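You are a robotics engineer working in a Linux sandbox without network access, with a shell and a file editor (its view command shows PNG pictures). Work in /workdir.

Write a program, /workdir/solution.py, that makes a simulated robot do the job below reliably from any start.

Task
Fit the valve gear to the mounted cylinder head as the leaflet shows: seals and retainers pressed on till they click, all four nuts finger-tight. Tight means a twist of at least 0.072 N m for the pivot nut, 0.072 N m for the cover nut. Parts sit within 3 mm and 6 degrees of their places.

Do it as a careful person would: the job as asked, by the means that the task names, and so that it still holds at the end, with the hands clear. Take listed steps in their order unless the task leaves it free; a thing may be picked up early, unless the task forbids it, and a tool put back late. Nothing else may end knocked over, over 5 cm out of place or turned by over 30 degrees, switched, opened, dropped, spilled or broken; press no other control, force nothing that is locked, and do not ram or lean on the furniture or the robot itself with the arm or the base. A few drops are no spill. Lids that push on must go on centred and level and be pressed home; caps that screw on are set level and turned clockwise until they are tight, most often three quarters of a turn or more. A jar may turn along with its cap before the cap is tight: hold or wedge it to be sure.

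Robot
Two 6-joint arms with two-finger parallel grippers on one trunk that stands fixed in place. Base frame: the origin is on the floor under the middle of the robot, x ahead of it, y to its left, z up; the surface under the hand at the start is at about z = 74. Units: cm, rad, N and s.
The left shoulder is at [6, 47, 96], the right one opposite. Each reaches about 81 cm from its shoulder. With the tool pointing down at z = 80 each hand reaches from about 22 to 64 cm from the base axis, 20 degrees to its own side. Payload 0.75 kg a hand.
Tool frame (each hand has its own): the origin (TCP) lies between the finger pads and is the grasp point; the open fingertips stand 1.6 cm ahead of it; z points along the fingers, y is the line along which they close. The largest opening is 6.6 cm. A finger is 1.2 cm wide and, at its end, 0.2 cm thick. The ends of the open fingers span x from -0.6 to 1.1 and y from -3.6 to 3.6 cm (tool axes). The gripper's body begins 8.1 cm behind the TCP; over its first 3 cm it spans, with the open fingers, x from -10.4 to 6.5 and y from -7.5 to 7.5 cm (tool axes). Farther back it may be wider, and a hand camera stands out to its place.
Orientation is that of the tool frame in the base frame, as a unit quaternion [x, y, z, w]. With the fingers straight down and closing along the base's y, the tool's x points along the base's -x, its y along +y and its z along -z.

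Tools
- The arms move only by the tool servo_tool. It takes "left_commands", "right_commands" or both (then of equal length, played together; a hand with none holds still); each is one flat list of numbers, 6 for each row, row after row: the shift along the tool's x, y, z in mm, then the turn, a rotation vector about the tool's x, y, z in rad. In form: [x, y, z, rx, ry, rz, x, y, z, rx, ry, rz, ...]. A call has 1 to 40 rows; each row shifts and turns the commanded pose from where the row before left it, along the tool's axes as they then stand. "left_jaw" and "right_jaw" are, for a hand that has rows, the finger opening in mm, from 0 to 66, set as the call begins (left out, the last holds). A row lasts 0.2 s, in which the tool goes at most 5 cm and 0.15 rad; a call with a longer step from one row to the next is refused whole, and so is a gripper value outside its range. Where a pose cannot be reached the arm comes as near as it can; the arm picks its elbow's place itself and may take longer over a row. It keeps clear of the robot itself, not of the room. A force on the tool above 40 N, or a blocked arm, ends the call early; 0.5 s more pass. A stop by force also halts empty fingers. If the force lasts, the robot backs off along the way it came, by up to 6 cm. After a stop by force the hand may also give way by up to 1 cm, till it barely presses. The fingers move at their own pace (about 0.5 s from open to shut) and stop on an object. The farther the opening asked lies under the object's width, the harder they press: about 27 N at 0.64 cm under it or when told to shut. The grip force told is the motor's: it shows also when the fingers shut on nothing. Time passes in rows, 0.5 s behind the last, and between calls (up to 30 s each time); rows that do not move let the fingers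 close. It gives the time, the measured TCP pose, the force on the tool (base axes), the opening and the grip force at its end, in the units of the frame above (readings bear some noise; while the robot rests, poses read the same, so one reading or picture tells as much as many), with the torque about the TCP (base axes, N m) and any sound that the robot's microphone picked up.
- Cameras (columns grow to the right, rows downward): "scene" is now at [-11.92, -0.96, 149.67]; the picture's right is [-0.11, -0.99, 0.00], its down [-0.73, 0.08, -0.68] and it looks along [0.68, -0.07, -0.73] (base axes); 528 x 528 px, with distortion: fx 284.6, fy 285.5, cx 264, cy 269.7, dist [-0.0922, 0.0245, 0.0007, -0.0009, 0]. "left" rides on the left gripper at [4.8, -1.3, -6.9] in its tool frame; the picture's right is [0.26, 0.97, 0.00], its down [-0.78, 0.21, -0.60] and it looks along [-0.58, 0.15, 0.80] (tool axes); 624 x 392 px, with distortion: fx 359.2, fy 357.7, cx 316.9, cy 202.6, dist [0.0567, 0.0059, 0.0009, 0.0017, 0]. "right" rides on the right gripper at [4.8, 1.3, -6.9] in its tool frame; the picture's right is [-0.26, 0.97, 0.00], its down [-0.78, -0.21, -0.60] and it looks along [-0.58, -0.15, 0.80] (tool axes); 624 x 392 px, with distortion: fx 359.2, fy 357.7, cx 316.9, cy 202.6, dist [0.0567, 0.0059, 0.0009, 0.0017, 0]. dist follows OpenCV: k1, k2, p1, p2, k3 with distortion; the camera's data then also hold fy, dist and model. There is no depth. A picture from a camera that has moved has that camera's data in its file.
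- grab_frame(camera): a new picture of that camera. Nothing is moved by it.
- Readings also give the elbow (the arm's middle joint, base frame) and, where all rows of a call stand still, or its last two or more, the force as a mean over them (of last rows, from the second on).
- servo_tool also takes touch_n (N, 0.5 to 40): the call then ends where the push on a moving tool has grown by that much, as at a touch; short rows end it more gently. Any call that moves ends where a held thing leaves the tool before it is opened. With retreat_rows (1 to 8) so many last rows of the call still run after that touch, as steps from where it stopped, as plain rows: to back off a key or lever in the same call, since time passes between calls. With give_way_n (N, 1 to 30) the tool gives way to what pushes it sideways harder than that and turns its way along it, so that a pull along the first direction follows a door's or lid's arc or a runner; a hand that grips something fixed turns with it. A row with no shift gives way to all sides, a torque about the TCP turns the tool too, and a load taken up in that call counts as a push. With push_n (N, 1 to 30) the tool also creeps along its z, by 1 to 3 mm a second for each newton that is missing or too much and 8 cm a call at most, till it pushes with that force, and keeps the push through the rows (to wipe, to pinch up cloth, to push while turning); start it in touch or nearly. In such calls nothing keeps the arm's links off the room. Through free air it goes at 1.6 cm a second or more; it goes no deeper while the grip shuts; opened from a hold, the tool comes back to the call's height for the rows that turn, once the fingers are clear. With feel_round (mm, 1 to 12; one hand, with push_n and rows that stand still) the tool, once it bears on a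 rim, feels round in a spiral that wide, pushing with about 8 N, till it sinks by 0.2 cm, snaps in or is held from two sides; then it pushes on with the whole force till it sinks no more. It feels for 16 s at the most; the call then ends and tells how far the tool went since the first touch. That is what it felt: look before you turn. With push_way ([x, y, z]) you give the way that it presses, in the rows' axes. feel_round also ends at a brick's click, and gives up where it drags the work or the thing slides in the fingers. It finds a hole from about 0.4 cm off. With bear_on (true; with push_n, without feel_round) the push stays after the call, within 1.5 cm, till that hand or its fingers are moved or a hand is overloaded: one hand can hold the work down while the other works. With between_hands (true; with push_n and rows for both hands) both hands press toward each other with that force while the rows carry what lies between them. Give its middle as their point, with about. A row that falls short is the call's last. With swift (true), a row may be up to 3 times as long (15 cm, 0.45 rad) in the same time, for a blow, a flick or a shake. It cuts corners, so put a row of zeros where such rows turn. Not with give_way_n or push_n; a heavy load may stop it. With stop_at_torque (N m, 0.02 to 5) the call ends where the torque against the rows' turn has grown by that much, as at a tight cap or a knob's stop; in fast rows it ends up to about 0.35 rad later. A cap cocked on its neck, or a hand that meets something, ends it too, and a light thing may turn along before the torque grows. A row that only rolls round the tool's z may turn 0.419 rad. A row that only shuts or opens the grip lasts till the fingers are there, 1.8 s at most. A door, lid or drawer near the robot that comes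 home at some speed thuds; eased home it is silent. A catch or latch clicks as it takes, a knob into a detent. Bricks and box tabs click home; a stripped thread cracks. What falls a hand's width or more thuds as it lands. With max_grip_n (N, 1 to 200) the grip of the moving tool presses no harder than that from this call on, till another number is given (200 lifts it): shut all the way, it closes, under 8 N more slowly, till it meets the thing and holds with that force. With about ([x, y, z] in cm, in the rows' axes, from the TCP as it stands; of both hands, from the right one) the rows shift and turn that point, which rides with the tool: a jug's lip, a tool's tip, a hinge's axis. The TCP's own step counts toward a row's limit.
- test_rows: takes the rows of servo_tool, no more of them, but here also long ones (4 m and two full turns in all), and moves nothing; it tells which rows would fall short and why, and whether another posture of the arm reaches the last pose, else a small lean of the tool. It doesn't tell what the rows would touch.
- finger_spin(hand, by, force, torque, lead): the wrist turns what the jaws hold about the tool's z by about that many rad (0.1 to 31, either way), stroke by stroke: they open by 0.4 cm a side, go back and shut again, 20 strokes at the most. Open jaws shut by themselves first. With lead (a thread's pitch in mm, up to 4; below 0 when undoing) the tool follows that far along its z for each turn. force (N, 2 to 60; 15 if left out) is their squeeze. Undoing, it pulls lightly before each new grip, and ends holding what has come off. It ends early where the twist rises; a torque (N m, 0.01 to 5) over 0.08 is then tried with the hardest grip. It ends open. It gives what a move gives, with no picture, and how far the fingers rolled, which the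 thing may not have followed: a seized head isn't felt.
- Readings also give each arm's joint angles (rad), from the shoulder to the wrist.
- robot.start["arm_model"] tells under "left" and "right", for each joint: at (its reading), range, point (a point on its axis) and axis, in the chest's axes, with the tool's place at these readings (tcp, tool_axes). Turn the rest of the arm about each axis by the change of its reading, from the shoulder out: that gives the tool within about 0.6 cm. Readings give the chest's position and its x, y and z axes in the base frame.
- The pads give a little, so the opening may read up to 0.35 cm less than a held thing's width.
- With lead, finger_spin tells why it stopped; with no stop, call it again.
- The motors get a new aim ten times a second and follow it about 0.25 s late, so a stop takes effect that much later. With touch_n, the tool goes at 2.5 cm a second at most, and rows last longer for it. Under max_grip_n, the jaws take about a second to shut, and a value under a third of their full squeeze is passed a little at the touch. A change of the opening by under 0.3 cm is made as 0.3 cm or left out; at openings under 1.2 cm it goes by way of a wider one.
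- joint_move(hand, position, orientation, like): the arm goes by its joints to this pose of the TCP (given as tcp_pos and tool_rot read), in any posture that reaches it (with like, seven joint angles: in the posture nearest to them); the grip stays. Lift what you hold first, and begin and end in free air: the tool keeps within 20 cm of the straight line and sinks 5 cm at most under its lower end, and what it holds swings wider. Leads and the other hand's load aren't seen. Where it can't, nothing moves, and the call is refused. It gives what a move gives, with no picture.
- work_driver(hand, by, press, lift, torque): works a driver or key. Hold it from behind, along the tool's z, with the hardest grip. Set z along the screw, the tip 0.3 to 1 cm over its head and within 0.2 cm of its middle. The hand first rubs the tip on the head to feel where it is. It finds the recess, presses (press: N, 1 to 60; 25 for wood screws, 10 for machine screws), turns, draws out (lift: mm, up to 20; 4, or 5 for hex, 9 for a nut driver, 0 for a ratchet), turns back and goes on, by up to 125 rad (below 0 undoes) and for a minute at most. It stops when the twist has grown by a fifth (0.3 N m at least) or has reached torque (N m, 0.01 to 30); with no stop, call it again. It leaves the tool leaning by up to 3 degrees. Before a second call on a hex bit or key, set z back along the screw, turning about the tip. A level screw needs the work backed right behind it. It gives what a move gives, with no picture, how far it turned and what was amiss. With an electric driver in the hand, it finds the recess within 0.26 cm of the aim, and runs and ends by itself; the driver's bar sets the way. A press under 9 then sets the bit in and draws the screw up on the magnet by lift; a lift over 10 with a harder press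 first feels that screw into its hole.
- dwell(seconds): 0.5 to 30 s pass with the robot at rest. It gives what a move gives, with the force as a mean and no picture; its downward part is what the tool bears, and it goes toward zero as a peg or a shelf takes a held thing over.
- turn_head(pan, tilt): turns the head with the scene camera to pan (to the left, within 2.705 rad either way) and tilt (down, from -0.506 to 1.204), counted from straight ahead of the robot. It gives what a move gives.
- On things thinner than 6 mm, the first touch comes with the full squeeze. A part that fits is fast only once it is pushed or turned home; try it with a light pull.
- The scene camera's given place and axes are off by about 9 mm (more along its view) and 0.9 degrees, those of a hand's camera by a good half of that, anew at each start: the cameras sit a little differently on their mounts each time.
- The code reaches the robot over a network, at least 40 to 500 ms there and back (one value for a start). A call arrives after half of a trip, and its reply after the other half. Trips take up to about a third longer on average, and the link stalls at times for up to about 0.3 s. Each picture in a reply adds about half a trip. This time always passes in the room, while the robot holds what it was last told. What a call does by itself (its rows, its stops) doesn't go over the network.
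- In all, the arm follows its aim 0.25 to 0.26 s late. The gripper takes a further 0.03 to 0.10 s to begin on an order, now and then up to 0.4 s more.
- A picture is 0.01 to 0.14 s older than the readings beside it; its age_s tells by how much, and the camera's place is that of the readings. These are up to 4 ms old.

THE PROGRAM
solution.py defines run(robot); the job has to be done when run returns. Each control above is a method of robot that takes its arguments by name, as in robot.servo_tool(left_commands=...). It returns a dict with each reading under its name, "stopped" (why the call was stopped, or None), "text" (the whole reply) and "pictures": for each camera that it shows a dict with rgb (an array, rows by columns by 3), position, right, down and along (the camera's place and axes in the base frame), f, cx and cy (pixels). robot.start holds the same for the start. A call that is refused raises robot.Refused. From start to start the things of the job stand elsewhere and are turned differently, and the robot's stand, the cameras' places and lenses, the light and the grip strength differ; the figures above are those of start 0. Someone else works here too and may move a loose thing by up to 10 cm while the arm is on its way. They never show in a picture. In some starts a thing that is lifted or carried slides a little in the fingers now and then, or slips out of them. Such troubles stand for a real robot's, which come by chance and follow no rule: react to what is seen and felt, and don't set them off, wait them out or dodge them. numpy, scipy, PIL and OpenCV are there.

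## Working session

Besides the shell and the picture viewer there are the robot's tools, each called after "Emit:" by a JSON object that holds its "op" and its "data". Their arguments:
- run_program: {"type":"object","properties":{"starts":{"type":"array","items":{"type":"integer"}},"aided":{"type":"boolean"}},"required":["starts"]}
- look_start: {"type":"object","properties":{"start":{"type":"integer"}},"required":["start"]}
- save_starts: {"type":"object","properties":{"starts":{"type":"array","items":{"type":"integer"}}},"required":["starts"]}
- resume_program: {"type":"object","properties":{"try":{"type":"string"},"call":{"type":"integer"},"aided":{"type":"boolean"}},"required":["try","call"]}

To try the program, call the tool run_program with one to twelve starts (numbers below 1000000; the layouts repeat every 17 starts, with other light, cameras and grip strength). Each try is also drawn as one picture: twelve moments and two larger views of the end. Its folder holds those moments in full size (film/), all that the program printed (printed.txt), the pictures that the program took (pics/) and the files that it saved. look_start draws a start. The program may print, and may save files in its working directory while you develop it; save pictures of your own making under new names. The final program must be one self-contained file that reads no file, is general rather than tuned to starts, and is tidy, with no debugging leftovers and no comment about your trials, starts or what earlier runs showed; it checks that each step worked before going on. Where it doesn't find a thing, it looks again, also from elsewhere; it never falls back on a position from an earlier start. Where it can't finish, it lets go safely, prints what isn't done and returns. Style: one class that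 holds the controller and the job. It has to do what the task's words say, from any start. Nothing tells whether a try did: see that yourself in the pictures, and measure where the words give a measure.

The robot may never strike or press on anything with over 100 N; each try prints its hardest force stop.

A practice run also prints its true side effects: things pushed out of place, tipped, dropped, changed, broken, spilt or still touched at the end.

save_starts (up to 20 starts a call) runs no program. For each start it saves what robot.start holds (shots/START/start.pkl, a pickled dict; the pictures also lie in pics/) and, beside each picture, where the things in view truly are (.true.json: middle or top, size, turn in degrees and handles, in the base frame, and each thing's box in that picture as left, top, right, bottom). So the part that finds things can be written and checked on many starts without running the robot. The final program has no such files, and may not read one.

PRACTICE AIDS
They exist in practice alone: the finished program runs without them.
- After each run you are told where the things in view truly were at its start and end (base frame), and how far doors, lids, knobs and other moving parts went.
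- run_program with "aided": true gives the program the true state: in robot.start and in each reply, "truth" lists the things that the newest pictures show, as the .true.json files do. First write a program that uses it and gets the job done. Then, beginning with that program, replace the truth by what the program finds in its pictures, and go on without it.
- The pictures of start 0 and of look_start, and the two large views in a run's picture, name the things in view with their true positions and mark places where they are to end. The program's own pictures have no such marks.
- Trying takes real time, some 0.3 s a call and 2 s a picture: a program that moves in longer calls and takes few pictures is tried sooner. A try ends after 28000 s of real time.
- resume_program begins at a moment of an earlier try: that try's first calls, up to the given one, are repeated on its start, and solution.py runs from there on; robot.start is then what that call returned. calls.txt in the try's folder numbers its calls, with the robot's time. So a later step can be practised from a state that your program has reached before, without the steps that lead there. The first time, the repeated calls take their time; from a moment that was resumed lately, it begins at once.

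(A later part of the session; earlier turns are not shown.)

View /workdir/dev/m2.png

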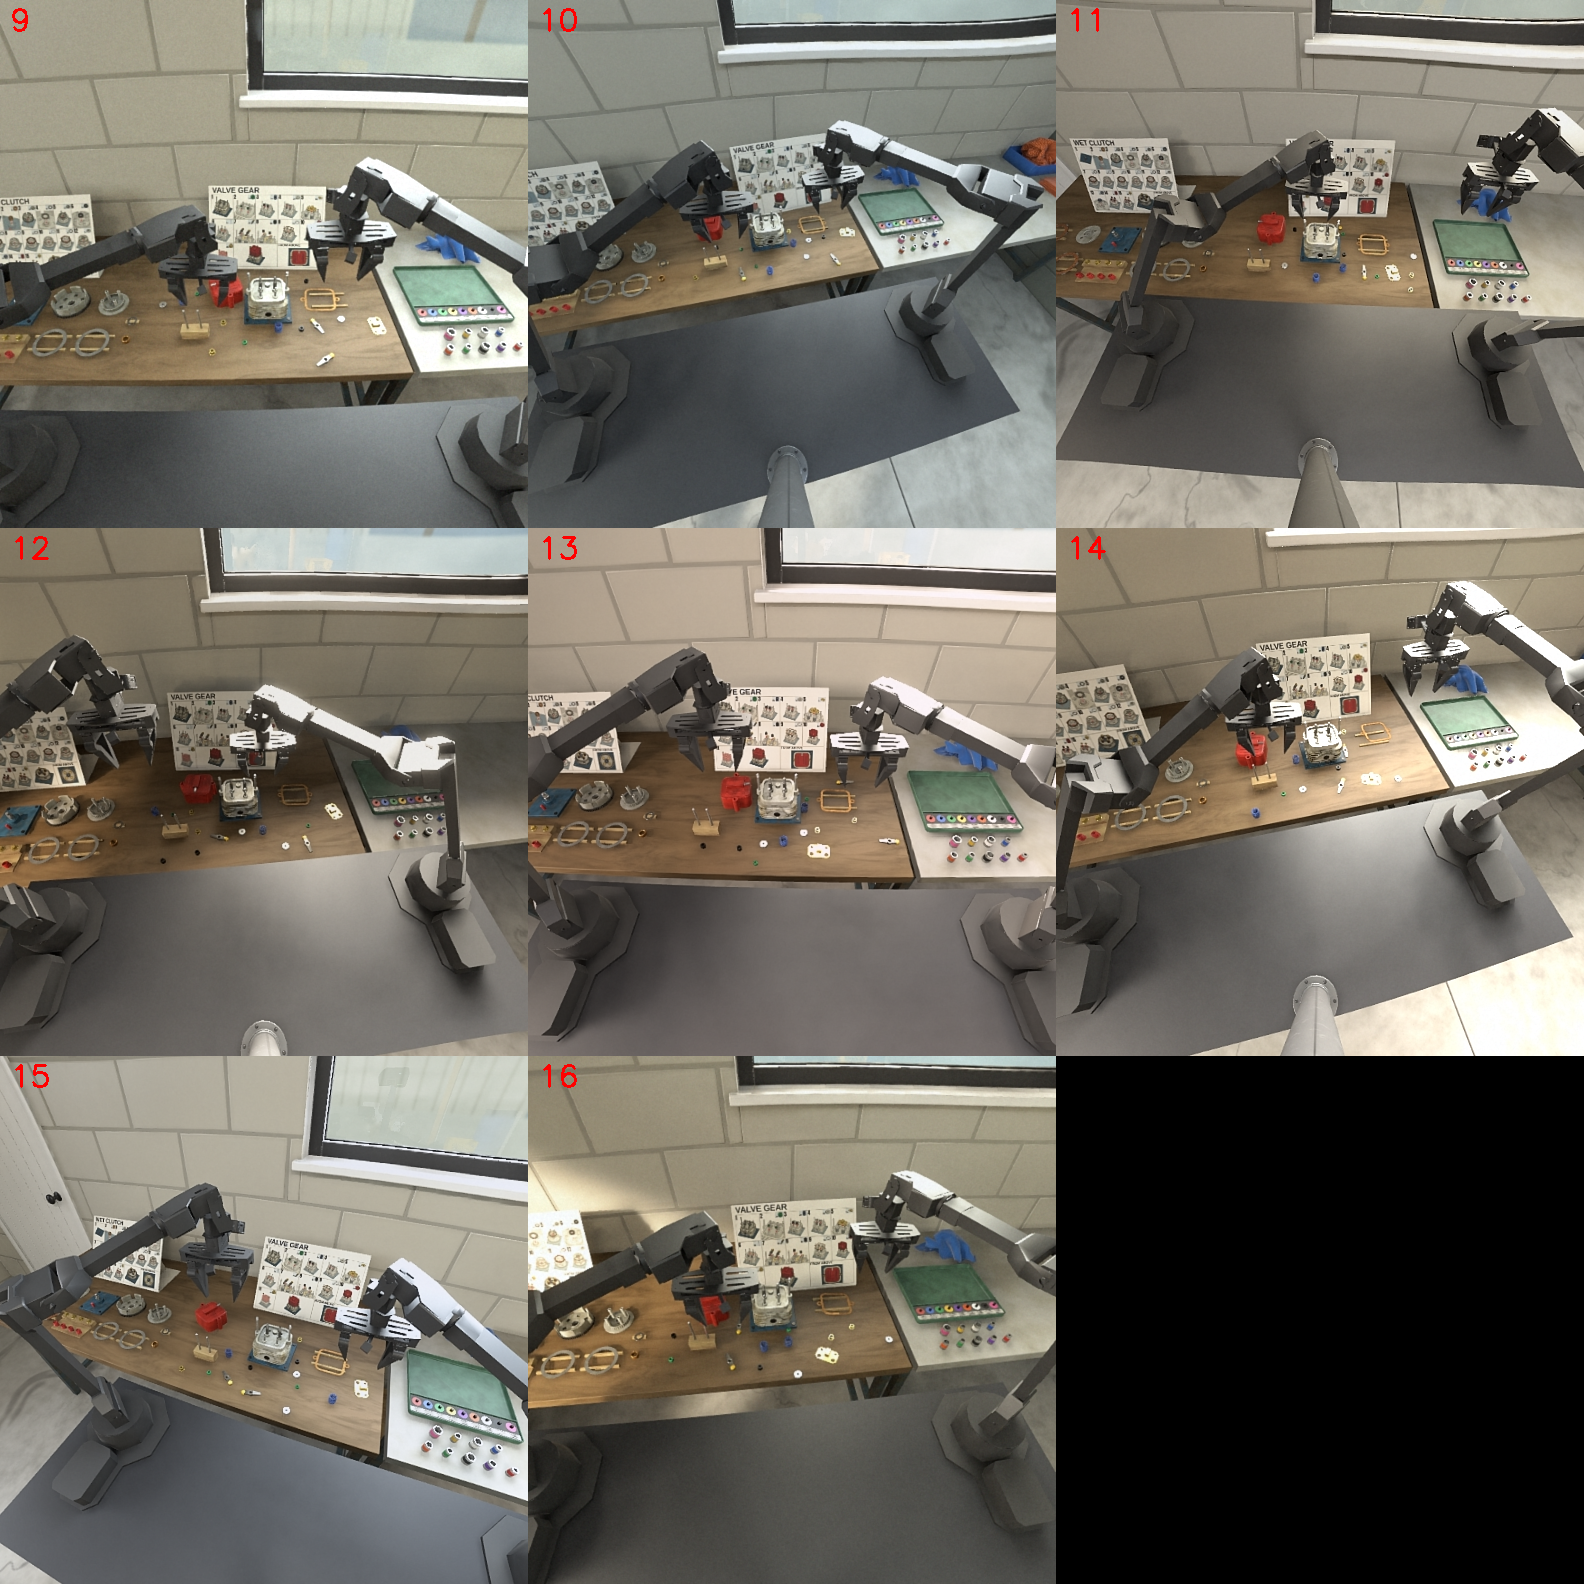

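```bash
cd /workdir; cat > solution.py <<'E'
import numpy as np, os, sys, pickle, time
from scipy.spatial.transform import Rotation as Rot
DOWN=np.diag([-1.,1,-1])
def run(robot):
    print(os.getcwd(), sys.path, os.path.exists('/workdir/dev'), os.cpu_count())
    print([a for a in dir(robot) if not a.startswith('_')])
    print(robot.start.get('truth'))
    st={'r':robot.start}
    def pose(h):
        r=st['r']; return np.array(r[h+'_tcp_pos']),Rot.from_quat(r[h+'_tool_rot']).as_matrix()
    def go(h,p,R,jaw=None):
        p0,R0=pose(h); p=np.array(p,float)
        rv=Rot.from_matrix(R0.T@R).as_rotvec()
        n=int(max(np.linalg.norm(p-p0)/3,np.linalg.norm(rv)/0.12))+1
        rows=[];Rc=R0
        for i in range(n):
            rows+=list(Rc.T@(p-p0)/n*10)+list(rv/n); Rc=Rc@Rot.from_rotvec(rv/n).as_matrix()
        kw={h+'_commands':[float(x) for x in rows]}
        if jaw is not None: kw[h+'_jaw']=jaw
        st['r']=robot.servo_tool(**kw)
        p1,R1=pose(h)
        print('go',h,p,'err',np.round(p1-p,2),np.round(np.degrees(Rot.from_matrix(R1@R.T).as_rotvec()),2),st['r']['stopped'],st['r']['clock'],list(st['r']['pictures']))
    def shot(c):
        r=robot.grab_frame(camera=c); return r
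    def tilt(deg,yaw=0): return Rot.from_euler('z',yaw,degrees=True).as_matrix()@Rot.from_euler('y',-deg,degrees=True).as_matrix()@DOWN
    go('left',[25,35,110],DOWN)
    print(st['r']['text']); print(st['r'].keys())
    go('right',[45,-5,105],tilt(20))
    r=shot('right'); print(r['text'],r.keys())
    for p,t in [([55,-5,100],35),([60,0,98],40),([60,-10,98],40),([60,0,91],40),([60,-10,91],40),([60,5,95],40),([60,-15,95],40)]:
        go('right',p,tilt(t)); shot('right')
    go('right',[50,-5,100],tilt(0));shot('right')
    go('right',[46,-5,94],tilt(-25));shot('right')
    go('right',[46,-5,92],tilt(0));shot('right')
    go('right',[38,-5,90],tilt(20));shot('right')
    for i in range(3):
        st['r']=robot.servo_tool(right_commands=[0,0,0,0,0,0]); print(pose('right')[0],st['r']['clock'])
    print(st['r']['text'])
    print(robot.test_rows(right_commands=[0,0,-100,0,0,0]))
    print(robot.dwell(seconds=0.5)['text'])
E
```

```text
(no output)
```

Emit:
{"op": "run_program", "data": {"starts": [0], "aided": true}}

```text
start 0: the program ran to its end; ended at 33 s after 30 calls; force stops 0; side effects: none; picture: runs/003_start0/film.png
truly, at the start (base frame, cm): valve spring middle [29.8, 29.0, 75.5], turned 35.0 degrees; push rod middle [35.5, 21.0, 79.8], turned -90.0 degrees; rocker arm middle [25.1, -30.4, 74.5], turned 128.0 degrees; valve spring middle [39.3, -17.7, 75.5], turned -2.0 degrees; push rod middle [35.5, 17.0, 79.8], turned -90.0 degrees; rocker arm middle [32.1, -10.5, 74.5], turned -69.0 degrees; guide plate middle [32.9, -32.7, 74.8], turned 180.0 degrees; cork gasket middle [47.6, -27.0, 74.6], turned -92.0 degrees; rocker cover middle [45.6, 18.8, 77.5], turned 89.0 degrees; stem seal middle [36.9, 26.8, 74.4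], turned 13.0 degrees; spring retainer middle [30.5, 2.7, 74.4], turned -173.0 degrees; spring retainer middle [24.7, -36.7, 74.4], turned -62.0 degrees; pivot nut middle [51.7, 8.1, 74.6], turned 44.0 degrees; pivot nut middle [30.3, 20.6, 74.6], turned -176.0 degrees; cover nut middle [55.9, -16.1, 74.5], turned -88.0 degrees; cover nut middle [40.4, 7.4, 74.5], turned 50.0 degrees
truly, at the end (base frame, cm): valve spring middle [29.8, 29.0, 75.5], turned 35.0 degrees; push rod middle [35.5, 21.0, 79.8], turned -90.0 degrees; rocker arm middle [25.1, -30.4, 74.5], turned 128.0 degrees; valve spring middle [39.3, -17.7, 75.5], turned -2.0 degrees; push rod middle [35.5, 17.0, 79.8], turned -90.0 degrees; rocker arm middle [32.1, -10.5, 74.5], turned -69.0 degrees; guide plate middle [32.9, -32.7, 74.8], turned 180.0 degrees; cork gasket middle [47.6, -27.0, 74.6], turned -92.0 degrees; rocker cover middle [45.6, 18.8, 77.5], turned 89.0 degrees; stem seal middle [36.9, 26.8, 74.4], turned 13.0 degrees; spring retainer middle [30.5, 2.7, 74.4], turned -173.0 degrees; spring retainer middle [24.7, -36.7, 74.4], turned -62.0 degrees; pivot nut middle [51.7, 8.1, 74.6], turned 44.0 degrees; pivot nut middle [30.3, 20.6, 74.6], turned -176.0 degrees; cover nut middle [55.9, -16.1, 74.5], turned -88.0 degrees; cover nut middle [40.4, 7.4, 74.5], turned 50.0 degrees
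w': -2.0, 'tilt': 0, 'foot_top_z': [74.0, 77.0]}, {'name': 'push rod', 'centre': [35.5, 17.0, 79.8], 'size': [0.6, 0.6, 10.9], 'yaw': -90.0, 'tilt': 0, 'foot_top_z': [74.4, 85.3]}, {'name': 'rocker arm', 'centre': [32.1, -10.5, 74.5], 'size': [1.7, 6.3, 1.0], 'yaw': -69.0, 'tilt': 0, 'foot_top_z': [74.0, 75.0]}, {'name': 'guide plate', 'centre': [32.9, -32.7, 74.8], 'size': [6.6, 4.3, 1.6], 'yaw': 180.0, 'tilt': 0, 'foot_top_z': [74.0, 75.6]}, {'name': 'cork gasket', 'centre': [47.6, -27.0, 74.6], 'size': [13.2, 10.0, 0.2], 'yaw': -92.0, 'tilt': 4, 'foot_top_z': [74.0, 75.2]}, {'name': 'rocker cover', 'centre': [45.6, 18.8, 77.5], 'size': [13.2, 10.0, 7.0], 'yaw': 89.0, 'tilt': 0, 'foot_top_z': [74.0, 81.0]}, {'name': 'stem seal', 'centre': [36.9, 26.8, 74.4], 'size': [1.3, 1.3, 0.9], 'yaw': 13.0, 'tilt': 0, 'foot_top_z': [74.0, 74.9]}, {'name': 'spring retainer', 'centre': [30.5, 2.7, 74.4], 'size': [2.4, 2.4, 0.9], 'yaw': -173.0, 'tilt': 0, 'foot_top_z': [74.0, 74.9]}, {'name': 'spring retainer', 'centre': [24.7, -36.7, 74.4], 'size': [2.4, 2.4, 0.9], 'yaw': -62.0, 'tilt': 0, 'foot_top_z': [74.0, 74.9]}, {'name': 'pivot nut', 'centre': [51.7, 8.1, 74.6], 'size': [1.4, 1.6, 1.2], 'yaw': 44.0, 'tilt': 0, 'foot_top_z': [74.0, 75.2]}, {'name': 'pivot nut', 'centre': [30.3, 20.6, 74.6], 'size': [1.4, 1.6, 1.2], 'yaw': -176.0, 'tilt': 0, 'foot_top_z': [74.0, 75.2]}, {'name': 'cover nut', 'centre': [55.9, -16.1, 74.5], 'size': [1.8, 1.8, 1.0], 'yaw': -88.0, 'tilt': 0, 'foot_top_z': [74.0, 75.0]}, {'name': 'cover nut', 'centre': [40.4, 7.4, 74.5], 'size': [1.8, 1.8, 1.0], 'yaw': 50.0, 'tilt': 0, 'foot_top_z': [74.0, 75.0]}], 'pictures': {}}
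clock: 32.8
left_tcp_pos: [25.07, 34.97, 110.03]
left_tool_rot: [-0.003, 1.0, -0.003, -0.003]
left_contact_force: [1.2, -1.1, 0.4]
left_mean force: [1.45, -0.86, -0.05]
left_wrist_torque: [-0.02, -0.02, 0.05]
left_grip_width: 6.59
left_finger_force: 0.0
left_joint angles: [0.557, -0.431, 0.0, 1.859, 0.007, 1.716, 0.562]
left_elbow: [0.02, 50.81, 125.7]
right_tcp_pos: [37.63, -5.2, 89.32]
right_tool_rot: [-0.001, 0.986, -0.006, 0.166]
right_contact_force: [4.3, 6.4, -0.9]
right_mean force: [4.24, 6.62, -0.89]
right_wrist_torque: [-0.1, 0.03, -0.04]
right_grip_width: 6.59
right_finger_force: 0.0
right_joint angles: [1.033, 0.552, 0.0, 1.368, -0.332, 1.08, 1.166]
right_elbow: [16.7, -29.19, 118.39]
chest position: [0.01, -0.03, 96.0]
chest axes: [[1.0, 0.0, 0.0], [0.0, 1.0, 0.0], [0.0, 0.0, 1.0]]
head pan, tilt: [-0.108, 0.822]
```

```bash
cd /workdir/runs/003_start0; ls -R . | head -80; cut -c1-400 printed.txt | head -90; cat calls.txt | cut -c1-200
```

```text
.:
calls.txt
film
film.png
pics
printed.txt
solution.py

./film:
00_0s.png
01_5s.png
02_5s.png
03_11s.png
04_11s.png
05_17s.png
06_17s.png
07_23s.png
08_23s.png
09_29s.png
10_29s.png
11_33s.png

./pics:
000_left.json
000_left.png
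000_right.json
000_right.png
000_scene.json
000_scene.png
004_right.json
004_right.png
006_right.json
006_right.png
008_right.json
008_right.png
011_right.json
011_right.png
013_right.json
013_right.png
015_right.json
015_right.png
018_right.json
018_right.png
020_right.json
020_right.png
022_right.json
022_right.png
025_right.json
025_right.png
027_right.json
027_right.png
029_right.json
029_right.png
['Refused', 'start']
[{'name': 'valve spring', 'centre': [29.8, 29.0, 75.5], 'size': [2.3, 2.3, 3.0], 'yaw': 35.0, 'tilt': 0, 'foot_top_z': [74.0, 77.0]}, {'name': 'push rod', 'centre': [35.5, 21.0, 79.8], 'size': [0.6, 0.6, 10.9], 'yaw': -90.0, 'tilt': 0, 'foot_top_z': [74.4, 85.3]}, {'name': 'rocker arm', 'centre': [25.1, -30.4, 74.5], 'size': [1.7, 6.3, 1.0], 'yaw': 128.0, 'tilt': 0, 'foot_top_z': [74.0, 75.0]}, {'
go left [ 25.  35. 110.] err [ 0.28 -0.33  0.03] [-0.34  0.11  0.  ] None 2.5 []
clock: 2.5
left_tcp_pos: [25.28, 34.67, 110.03]
left_tool_rot: [0.0, 1.0, -0.003, -0.001]
left_contact_force: [3.5, -1.6, 2.8]
left_wrist_torque: [-0.07, -0.2, 0.01]
left_grip_width: 6.59
left_finger_force: 0.1
left_joint angles: [0.564, -0.421, 0.0, 1.852, 0.005, 1.71, 0.565]
left_elbow: [0.19, 50.72, 125.81]
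right_tcp_pos: [27.63, -22.22, 114.53]
right_tool_rot: [0.0, 1.0, -0.004, -0.003]
right_contact_force: [0.8, 1.7, 1.9]
right_wrist_torque: [-0.12, 0.07, -0.02]
right_grip_width: 6.59
right_finger_force: 0.0
right_joint angles: [0.853, -0.056, 0.0, 1.349, 0.0, 1.859, 0.852]
right_elbow: [8.81, -43.79, 126.29]
left joints allow a turn about the tool's z of: [3.491, -2.443]
chest position: [0.01, -0.03, 96.0]
chest axes: [[1.0, 0.0, 0.0], [0.0, 1.0, 0.0], [0.0, 0.0, 1.0]]
head pan, tilt: [-0.108, 0.822]
dict_keys(['stopped', 'text', 'clock', 'left_tcp_pos', 'left_tool_rot', 'left_contact_force', 'left_wrist_torque', 'left_grip_width', 'left_finger_force', 'left_joint angles', 'left_elbow', 'right_tcp_pos', 'right_tool_rot', 'right_contact_force', 'right_wrist_torque', 'right_grip_width', 'right_finger_force', 'right_joint angles', 'right_elbow', "left joints allow a turn about the tool's z of", '
go right [ 45.  -5. 105.] err [-0.07 -0.07  0.12] [ 0.15  0.42 -0.21] None 5.1 []
taken dict_keys(['stopped', 'text', 'taken', 'truth', 'pictures'])
go right [ 55.  -5. 100.] err [-0.25  0.16 -0.13] [-0.14  0.31  0.07] None 7.2 []
go right [60.  0. 98.] err [-4.5  -4.28  1.5 ] [-0.37  4.47  0.35] None 8.7 []
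go right [ 60. -10.  98.] err [ 0.11  0.29 -2.15] [-1.22  1.83 -0.32] None 10.6 []
go right [60.  0. 91.] err [ 0.25 -4.9   4.43] [ 0.76 -0.86 -0.09] None 12.6 []
go right [ 60. -10.  91.] err [-0.14  0.39 -1.88] [-0.84  1.1   0.3 ] None 14.9 []
go right [60.  5. 95.] err [ 0.01 -9.4  -1.93] [-0.32  0.01 -0.12] None 17.0 []
go right [ 60. -15.  95.] err [-0.15  0.35 -1.81] [-0.32  0.85 -0.12] None 19.3 []
go right [ 50.  -5. 100.] err [ 3.72 -4.19 -0.77] [  0.92 -17.02   0.  ] None 21.5 []
go right [46. -5. 94.] err [ 7.46 -4.08  5.41] [  0.89 -41.57  -0.32] None 23.1 []
go right [46. -5. 92.] err [ 0.25 -0.15 -1.09] [-0.57  0.34  0.34] None 25.4 []
go right [38. -5. 90.] err [-0.27 -0.01 -0.74] [-0.66  1.24 -0.23] None 27.4 []
[37.67 -5.18 89.28] 29.1
[37.66 -5.19 89.29] 30.1
[37.65 -5.2  89.3 ] 31.1
clock: 31.1
left_tcp_pos: [25.08, 34.94, 110.04]
left_tool_rot: [-0.003, 1.0, -0.003, -0.003]
left_contact_force: [0.8, -0.8, 0.4]
left_mean force: [1.62, -1.01, -0.08]
left_wrist_torque: [-0.01, -0.03, 0.01]
left_grip_width: 6.59
left_finger_force: 0.0
left_joint angles: [0.557, -0.431, 0.0, 1.859, 0.007, 1.716, 0.562]
left_elbow: [0.02, 50.81, 125.7]
right_tcp_pos: [37.65, -5.2, 89.3]
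right_tool_rot: [0.0, 0.986, -0.007, 0.166]
right_contact_force: [3.0, 6.7, -0.7]
right_mean force: [4.41, 7.11, -1.07]
right_wrist_torque: [-0.13, 0.12, -0.05]
right_grip_width: 6.59
right_finger_force: 0.1
right_joint angles: [1.031, 0.552, 0.0, 1.368, -0.33, 1.082, 1.166]
right_elbow: [16.72, -29.09, 118.39]
right joints allow a turn about the tool's z of: [1.745, -4.189]
chest position: [0.01, -0.03, 96.0]
chest axes: [[1.0, 0.0, 0.0], [0.0, 1.0, 0.0], [0.0, 0.0, 1.0]]
head pan, tilt: [-0.108, 0.822]
{'stopped': None, 'text': 'every row is in reach', 'every row is in reach': '', 'truth': [{'name': 'valve spring', 'centre': [29.8, 29.0, 75.5], 'size': [2.3, 2.3, 3.0], 'yaw': 35.0, 'tilt': 0, 'foot_top_z': [74.0, 77.0]}, {'name': 'push rod', 'centre': [35.5, 21.0, 79.8], 'size': [0.6, 0.6, 10.9], 'yaw': -90.0, 'tilt': 0, 'foot_top_z': [74.4, 85.3]}, {'name': 'rocker arm', 'centre': [25.1, -30.4,
clock: 32.8
left_tcp_pos: [25.07, 34.97, 110.03]
left_tool_rot: [-0.003, 1.0, -0.003, -0.003]
left_contact_force: [1.2, -1.1, 0.4]
left_mean force: [1.45, -0.86, -0.05]
left_wrist_torque: [-0.02, -0.02, 0.05]
left_grip_width: 6.59
left_finger_force: 0.0
left_joint angles: [0.557, -0.431, 0.0, 1.859, 0.007, 1.716, 0.562]
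left_elbow: [0.02, 50.81, 125.7]
right_tcp_pos: [37.63, -5.2, 89.32]
right_tool_rot: [-0.001, 0.986, -0.006, 0.166]
right_contact_force: [4.3, 6.4, -0.9]
right_mean force: [4.24, 6.62, -0.89]
right_wrist_torque: [-0.1, 0.03, -0.04]
right_grip_width: 6.59
right_finger_force: 0.0
right_joint angles: [1.033, 0.552, 0.0, 1.368, -0.332, 1.08, 1.166]
right_elbow: [16.7, -29.19, 118.39]
chest position: [0.01, -0.03, 96.0]
chest axes: [[1.0, 0.0, 0.0], [0.0, 1.0, 0.0], [0.0, 0.0, 1.0]]
head pan, tilt: [-0.108, 0.822]
1 2.5 s servo_tool
2 5.1 s servo_tool
3 5.4 s grab_frame
4 7.2 s servo_tool
5 7.5 s grab_frame
6 8.7 s servo_tool
7 9.0 s grab_frame
8 10.6 s servo_tool
9 11.0 s grab_frame
10 12.6 s servo_tool
11 13.0 s grab_frame
12 14.9 s servo_tool
13 15.2 s grab_frame
14 17.0 s servo_tool
15 17.4 s grab_frame
16 19.3 s servo_tool
17 19.6 s grab_frame
18 21.5 s servo_tool
19 21.9 s grab_frame
20 23.1 s servo_tool
21 23.5 s grab_frame
22 25.4 s servo_tool
23 25.7 s grab_frame
24 27.4 s servo_tool
25 27.7 s grab_frame
26 29.1 s servo_tool
27 30.1 s servo_tool
28 31.1 s servo_tool
29 31.4 s test_rows
30 32.8 s dwell
```

```bash
cd /workdir; cat > dev/mont.py <<'E'
import sys,cv2,numpy as np,os
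# usage: mont.py out cols scale rot files...
out,cols,sc,rot=sys.argv[1],int(sys.argv[2]),float(sys.argv[3]),int(sys.argv[4])
ims=[]
for f in sys.argv[5:]:
    im=cv2.imread(f)
    if rot: im=im[::-1,::-1].copy()
    im=cv2.resize(im,None,fx=sc,fy=sc,interpolation=cv2.INTER_CUBIC if sc>1 else cv2.INTER_AREA)
    cv2.putText(im,os.path.basename(f)[:-4],(5,15),0,.5,(0,255,255),1); ims.append(im)
H=max(i.shape[0] for i in ims);W=max(i.shape[1] for i in ims)
ims=[cv2.copyMakeBorder(i,0,H-i.shape[0],0,W-i.shape[1],0) for i in ims]
while len(ims)%cols: ims.append(ims[0]*0)
cv2.imwrite(out,np.vstack([np.hstack(ims[i:i+cols]) for i in range(0,len(ims),cols)]))
E
python3 dev/mont.py dev/a.png 3 1 1 runs/003_start0/pics/0{04,06,08,11,13,15,18,20,22,25,27,29}_right.png
```

```text
(no output)
```

View /workdir/dev/a.png

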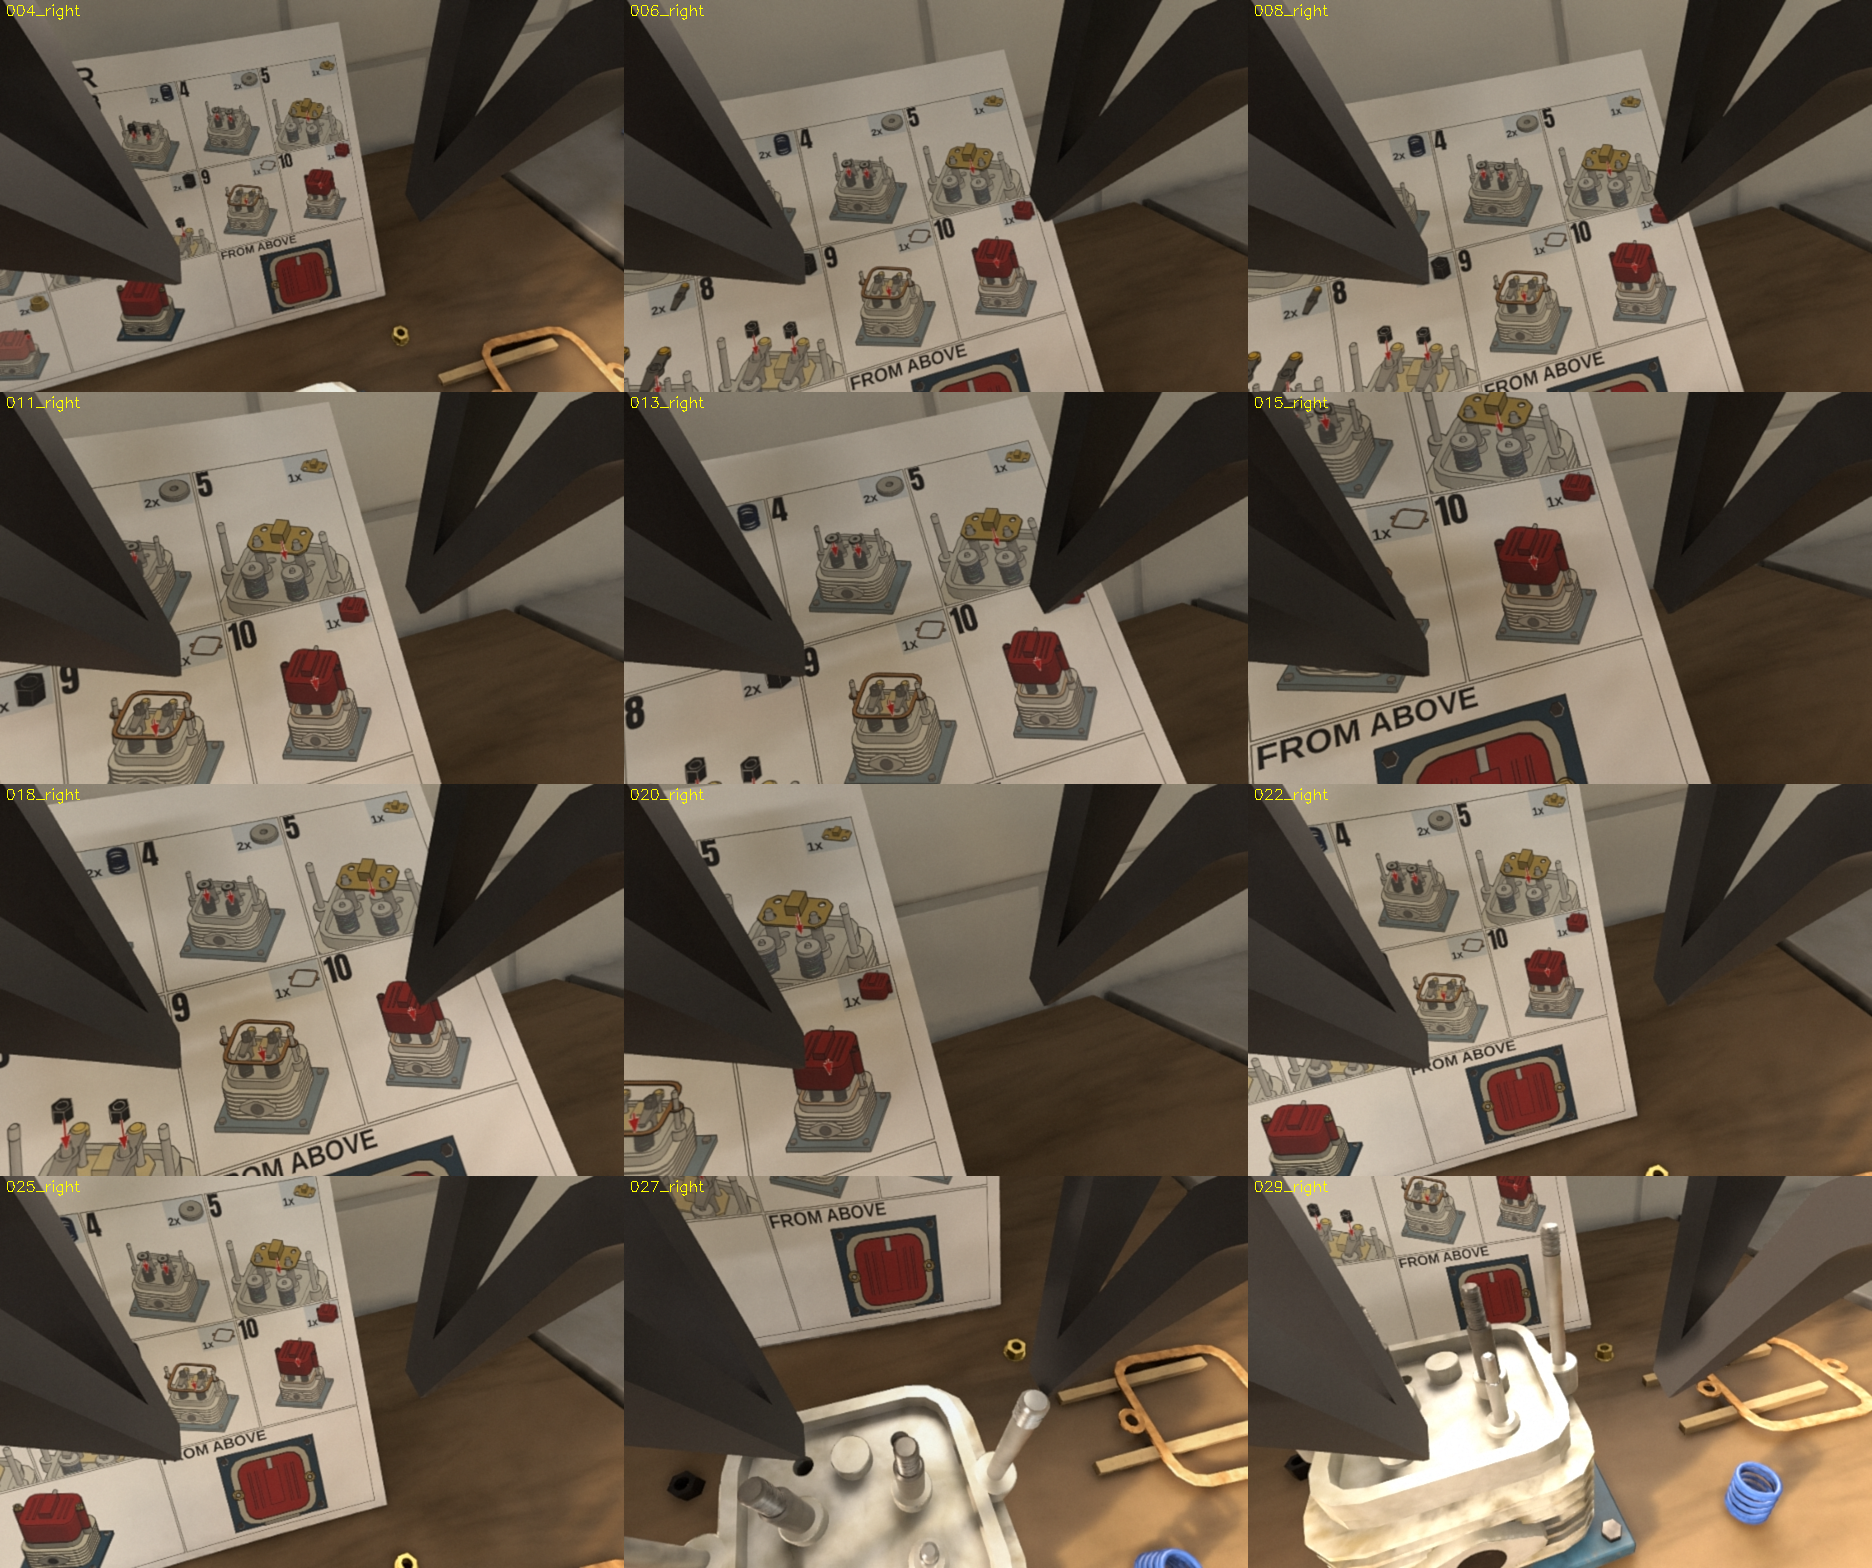

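```bash
cd /workdir; python3 - <<'E'
import pickle,numpy as np,cv2,json
def ray(p,uv):
    K=np.array([[p['f'],0,p['cx']],[0,p['fy'],p['cy']],[0,0,1]])
    n=cv2.undistortPoints(np.array(uv,float).reshape(-1,1,2),K,np.array(p['dist'])).reshape(-1,2)
    return n[:,:1]*p['right']+n[:,1:]*p['down']+p['along']
def proj(p,X):
    K=np.array([[p['f'],0,p['cx']],[0,p['fy'],p['cy']],[0,0,1]])
    R=np.array([p['right'],p['down'],p['along']]); Xc=(X-p['position'])@R.T
    return cv2.projectPoints(Xc.reshape(-1,1,3),np.zeros(3),np.zeros(3),K,np.array(p['dist']))[0].reshape(-1,2)
ims=[]
for s in range(17):
    d=pickle.load(open(f'shots/{s}/start.pkl','rb')); p=d['pictures']['scene']
    T=[]
    for c in ['scene','left','right']: T+=json.load(open(f'shots/{s}/pics/000_{c}.true.json'))['things']
    rods=np.array(sorted(set(tuple(t['centre']) for t in T if t['name']=='push rod'))).mean(0)
    sc=5
    xs=rods[0]+np.arange(35*sc,-15*sc,-1)/sc; ys=rods[1]+np.arange(20*sc,-70*sc,-1)/sc
    X,Y=np.meshgrid(xs,ys,indexing='ij'); P=np.stack([X,Y,X*0+74.3],-1).reshape(-1,3)
    uv=proj(p,P).reshape(*X.shape,2).astype(np.float32)
    im=cv2.remap(p['rgb'][:,:,::-1],uv[...,0],uv[...,1],cv2.INTER_CUBIC)
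    im=np.ascontiguousarray(im)
    for sy,col in((47,(0,0,255)),(-47,(255,0,0))):
        cv2.circle(im,(int((ys[0]-sy)*sc),int((xs[0]-6)*sc)),int(59.5*sc),col,1)
    cv2.putText(im,'%d %s'%(s,rods[:2]),(5,15),0,.5,(0,255,255),1)
    ims.append(im)
ims+= [ims[0]*0]*3
cv2.imwrite('dev/a.png',np.vstack([np.hstack(ims[i*4:i*4+4]) for i in range(5)]))
E
```

```text
(no output)
```

View /workdir/dev/a.png

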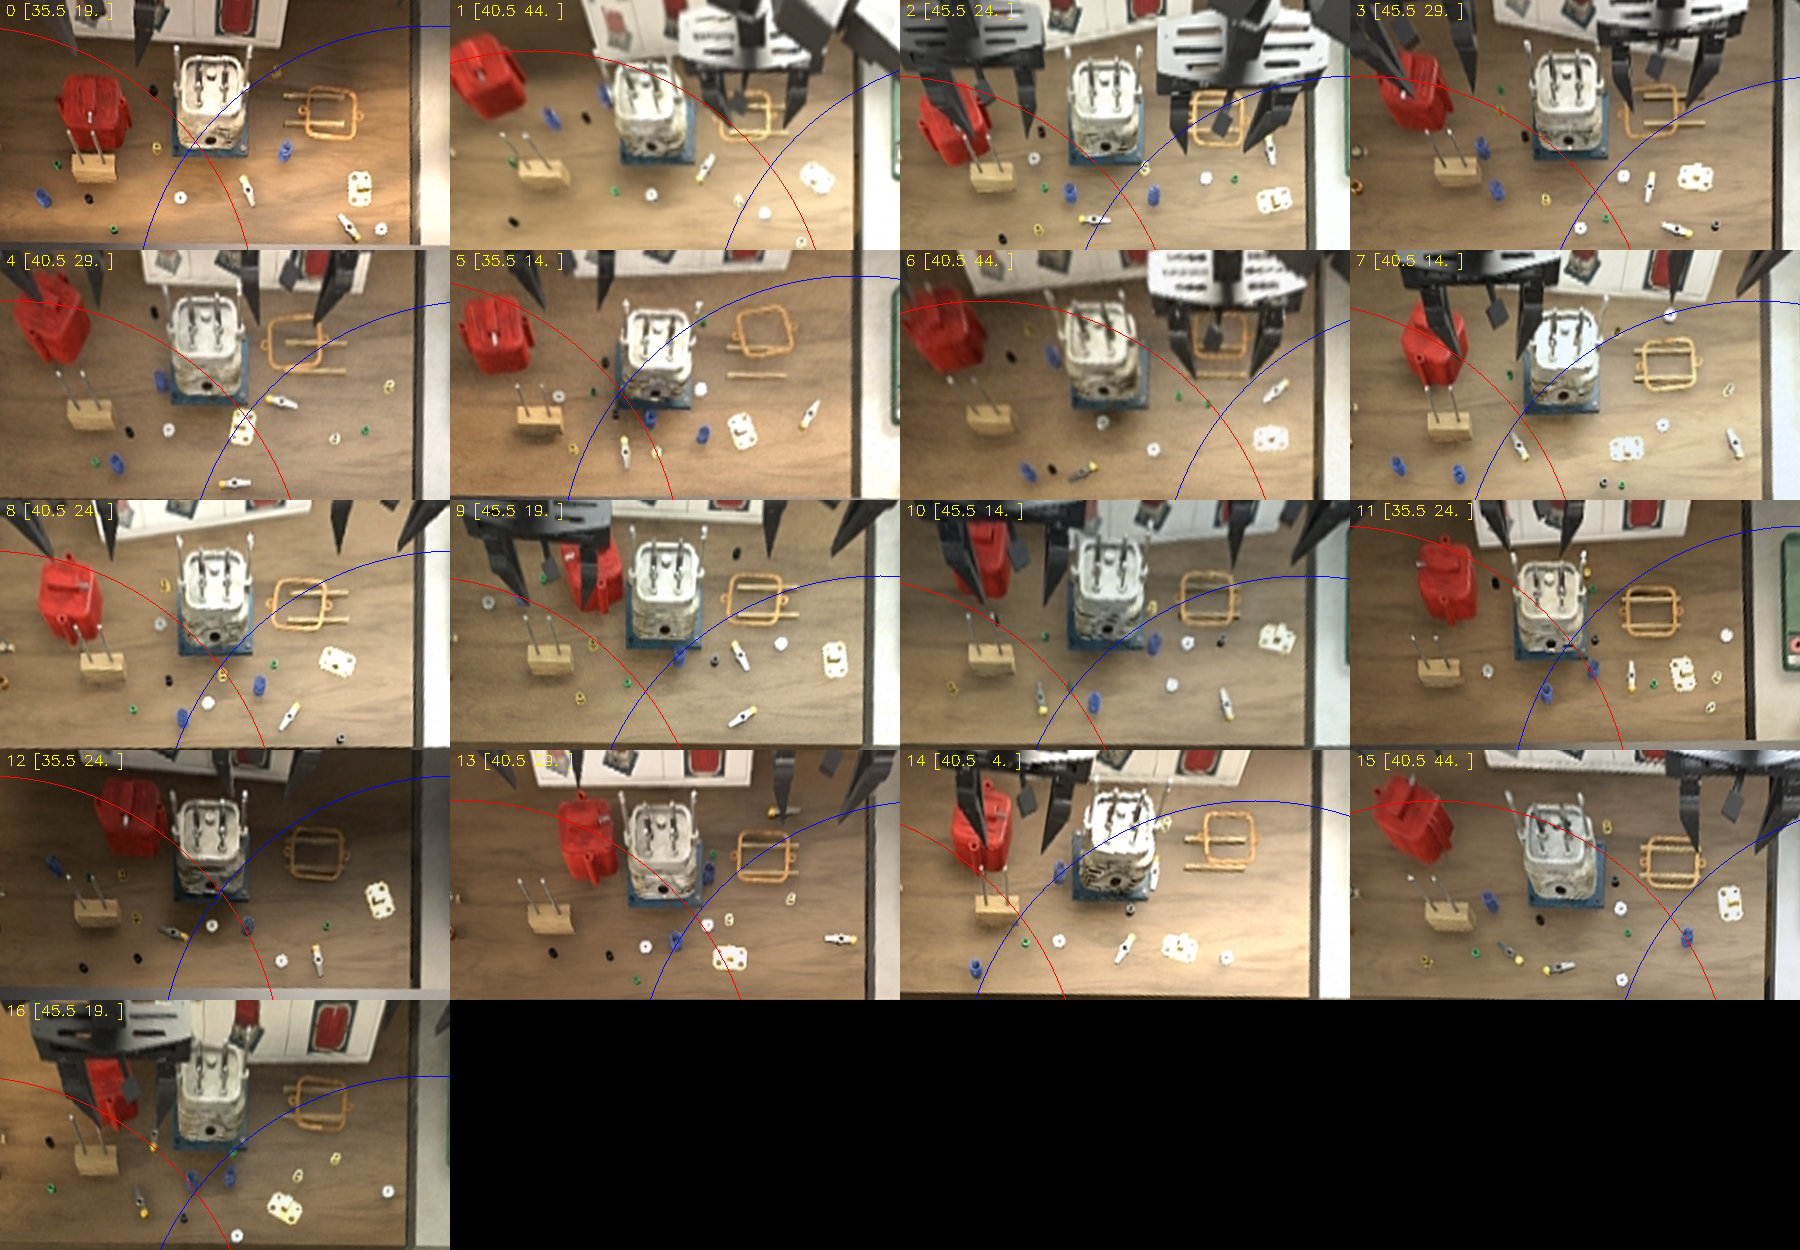

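View /workdir/runs/003_start0/film.png

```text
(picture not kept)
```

```bash
cd /workdir; cat > dev/lib0.py <<'E'
import numpy as np, pickle
from scipy.spatial.transform import Rotation as Rot
DOWN=np.diag([-1.,1,-1])
SH={'left':np.array([6,47,96.]),'right':np.array([6,-47,96.])}
def tilt(deg,yaw=0,flip=False):
    R=Rot.from_euler('z',yaw,degrees=True).as_matrix()@Rot.from_euler('y',-deg,degrees=True).as_matrix()@DOWN
    return R@np.diag([-1.,-1,1]) if flip else R
def radial(h,p):
    d=np.array(p[:2])-SH[h][:2]; return np.degrees(np.arctan2(d[1],d[0]))
def reach(h,p,R): return np.linalg.norm(np.array(p)-20*R[:,2]-SH[h])
class B:
    def __init__(s,robot):
        s.robot=robot; s.r=robot.start; s.log=[]; s.shots=[]
    def call(s,name,**kw):
        r=getattr(s.robot,name)(**kw)
        if 'clock' in r: s.r=r
        s.log.append((name,kw,{k:v for k,v in r.items() if k!='pictures'}))
        return r
    def pose(s,h):
        r=s.r; return np.array(r[h+'_tcp_pos']),Rot.from_quat(r[h+'_tool_rot']).as_matrix()
    def rows(s,p0,R0,p,R,v=3,w=.12):
        rv=Rot.from_matrix(R0.T@R).as_rotvec()
        n=int(max(np.linalg.norm(p-p0)/v,np.linalg.norm(rv)/w))+1
        rows=[];Rc=R0
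        for i in range(n):
            rows+=list(Rc.T@(p-p0)/n*10)+list(rv/n); Rc=Rc@Rot.from_rotvec(rv/n).as_matrix()
        return [float(x) for x in rows]
    def go(s,h,p,R,jaw=None,v=3,quiet=False,**kw):
        p0,R0=s.pose(h); p=np.array(p,float)
        kw[h+'_commands']=s.rows(p0,R0,p,R,v)
        if jaw is not None: kw[h+'_jaw']=jaw
        s.call('servo_tool',**kw)
        p1,R1=s.pose(h)
        if not quiet: print('go',h,np.round(p,2),'reach %.1f'%reach(h,p,R),'err',np.round(p1-p,2),np.round(np.degrees(Rot.from_matrix(R1@R.T).as_rotvec()),2),s.r['stopped'],s.r['clock'],'F',s.r[h+'_contact_force'],'w',s.r[h+'_grip_width'])
    def rel(s,h,d,n=1,still=0,**kw):
        p0,R0=s.pose(h)
        kw[h+'_commands']=[float(x) for x in (list(R0.T@np.array(d,float)*10/n)+[0,0,0])*n+[0]*6*still]
        s.call('servo_tool',**kw); p1,R1=s.pose(h)
        print('rel',h,d,'moved',np.round(p1-p0,2),np.round(np.degrees(Rot.from_matrix(R1@R0.T).as_rotvec()),2),'at',p1,s.r['stopped'],s.r['clock'],'F',s.r[h+'_contact_force'],'w',s.r[h+'_grip_width'])
    def jaw(s,h,w,n=3,**kw):
        kw[h+'_commands']=[0.]*6*n; kw[h+'_jaw']=w
        s.call('servo_tool',**kw); print('jaw',h,w,s.r[h+'_grip_width'],s.r[h+'_finger_force'],s.r['stopped'])
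    def shot(s,c,tag=''):
        r=s.call('grab_frame',camera=c); p=dict(r['pictures'][c]); p['cam']=c; p['tag']=tag; p['truth']=r.get('truth'); p['r']={k:v for k,v in s.r.items() if k not in('pictures','truth')}
        s.shots.append(p); return p
    def save(s):
        pickle.dump((s.log,s.shots),open('log.pkl','wb'))
E
cat > solution.py <<'E'
import sys; sys.path.insert(0,'/workdir/dev')
from lib0 import *
def run(robot):
    b=B(robot)
    b.go('right',[25,-35,110],tilt(0))
    for p,t,y in [([52,8,100],40,-10),([58,8,100],45,-10),([58,9,94],45,-10),([58,2,100],48,-10),([58,2,94],48,-10),([58,6,90],45,-10)]:
        b.go('left',p,tilt(t,y)); b.shot('left')
    H=np.array([46.5,-3,0])
    for d,z,t,y in [(8,99,15,-45),(6,95,15,-45),(5,93,25,-45),(8,91,35,-45),(12,90,35,-45),(8,94,20,-70),(10,91,35,-80),(10,93,20,-10),(10,90,35,-10)]:
        a=np.radians(y); b.go('left',H+[-d*np.cos(a),-d*np.sin(a),z],tilt(t,y)); b.shot('left')
    b.go('left',[30,5,100],tilt(0,-90)); b.shot('scene')
    b.go('left',[28,0,125],tilt(0,-90)); b.shot('scene')
    b.go('left',[25,35,110],tilt(0))
    for d,z,t,y in [(8,99,10,45),(6,95,10,45),(5,93,25,45),(8,91,35,45),(12,90,35,45),(8,94,15,70),(10,91,35,80),(10,93,15,10),(10,90,35,10),(14,84,35,10)]:
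        a=np.radians(y); b.go('right',H+[-d*np.cos(a),-d*np.sin(a),z],tilt(t,y)); b.shot('right')
    b.go('right',[35,-10,98],tilt(20,45))
    b.go('right',[46,-3,96],tilt(35,45))
    for ax in range(3):
        for st in [1,1,-1,-1,-1,1]+[.1]*8+[-.1]*8:
            d=[0,0,0]; d[ax]=st; b.rel('right',d)
    b.save()
E
```

```text
(no output)
```

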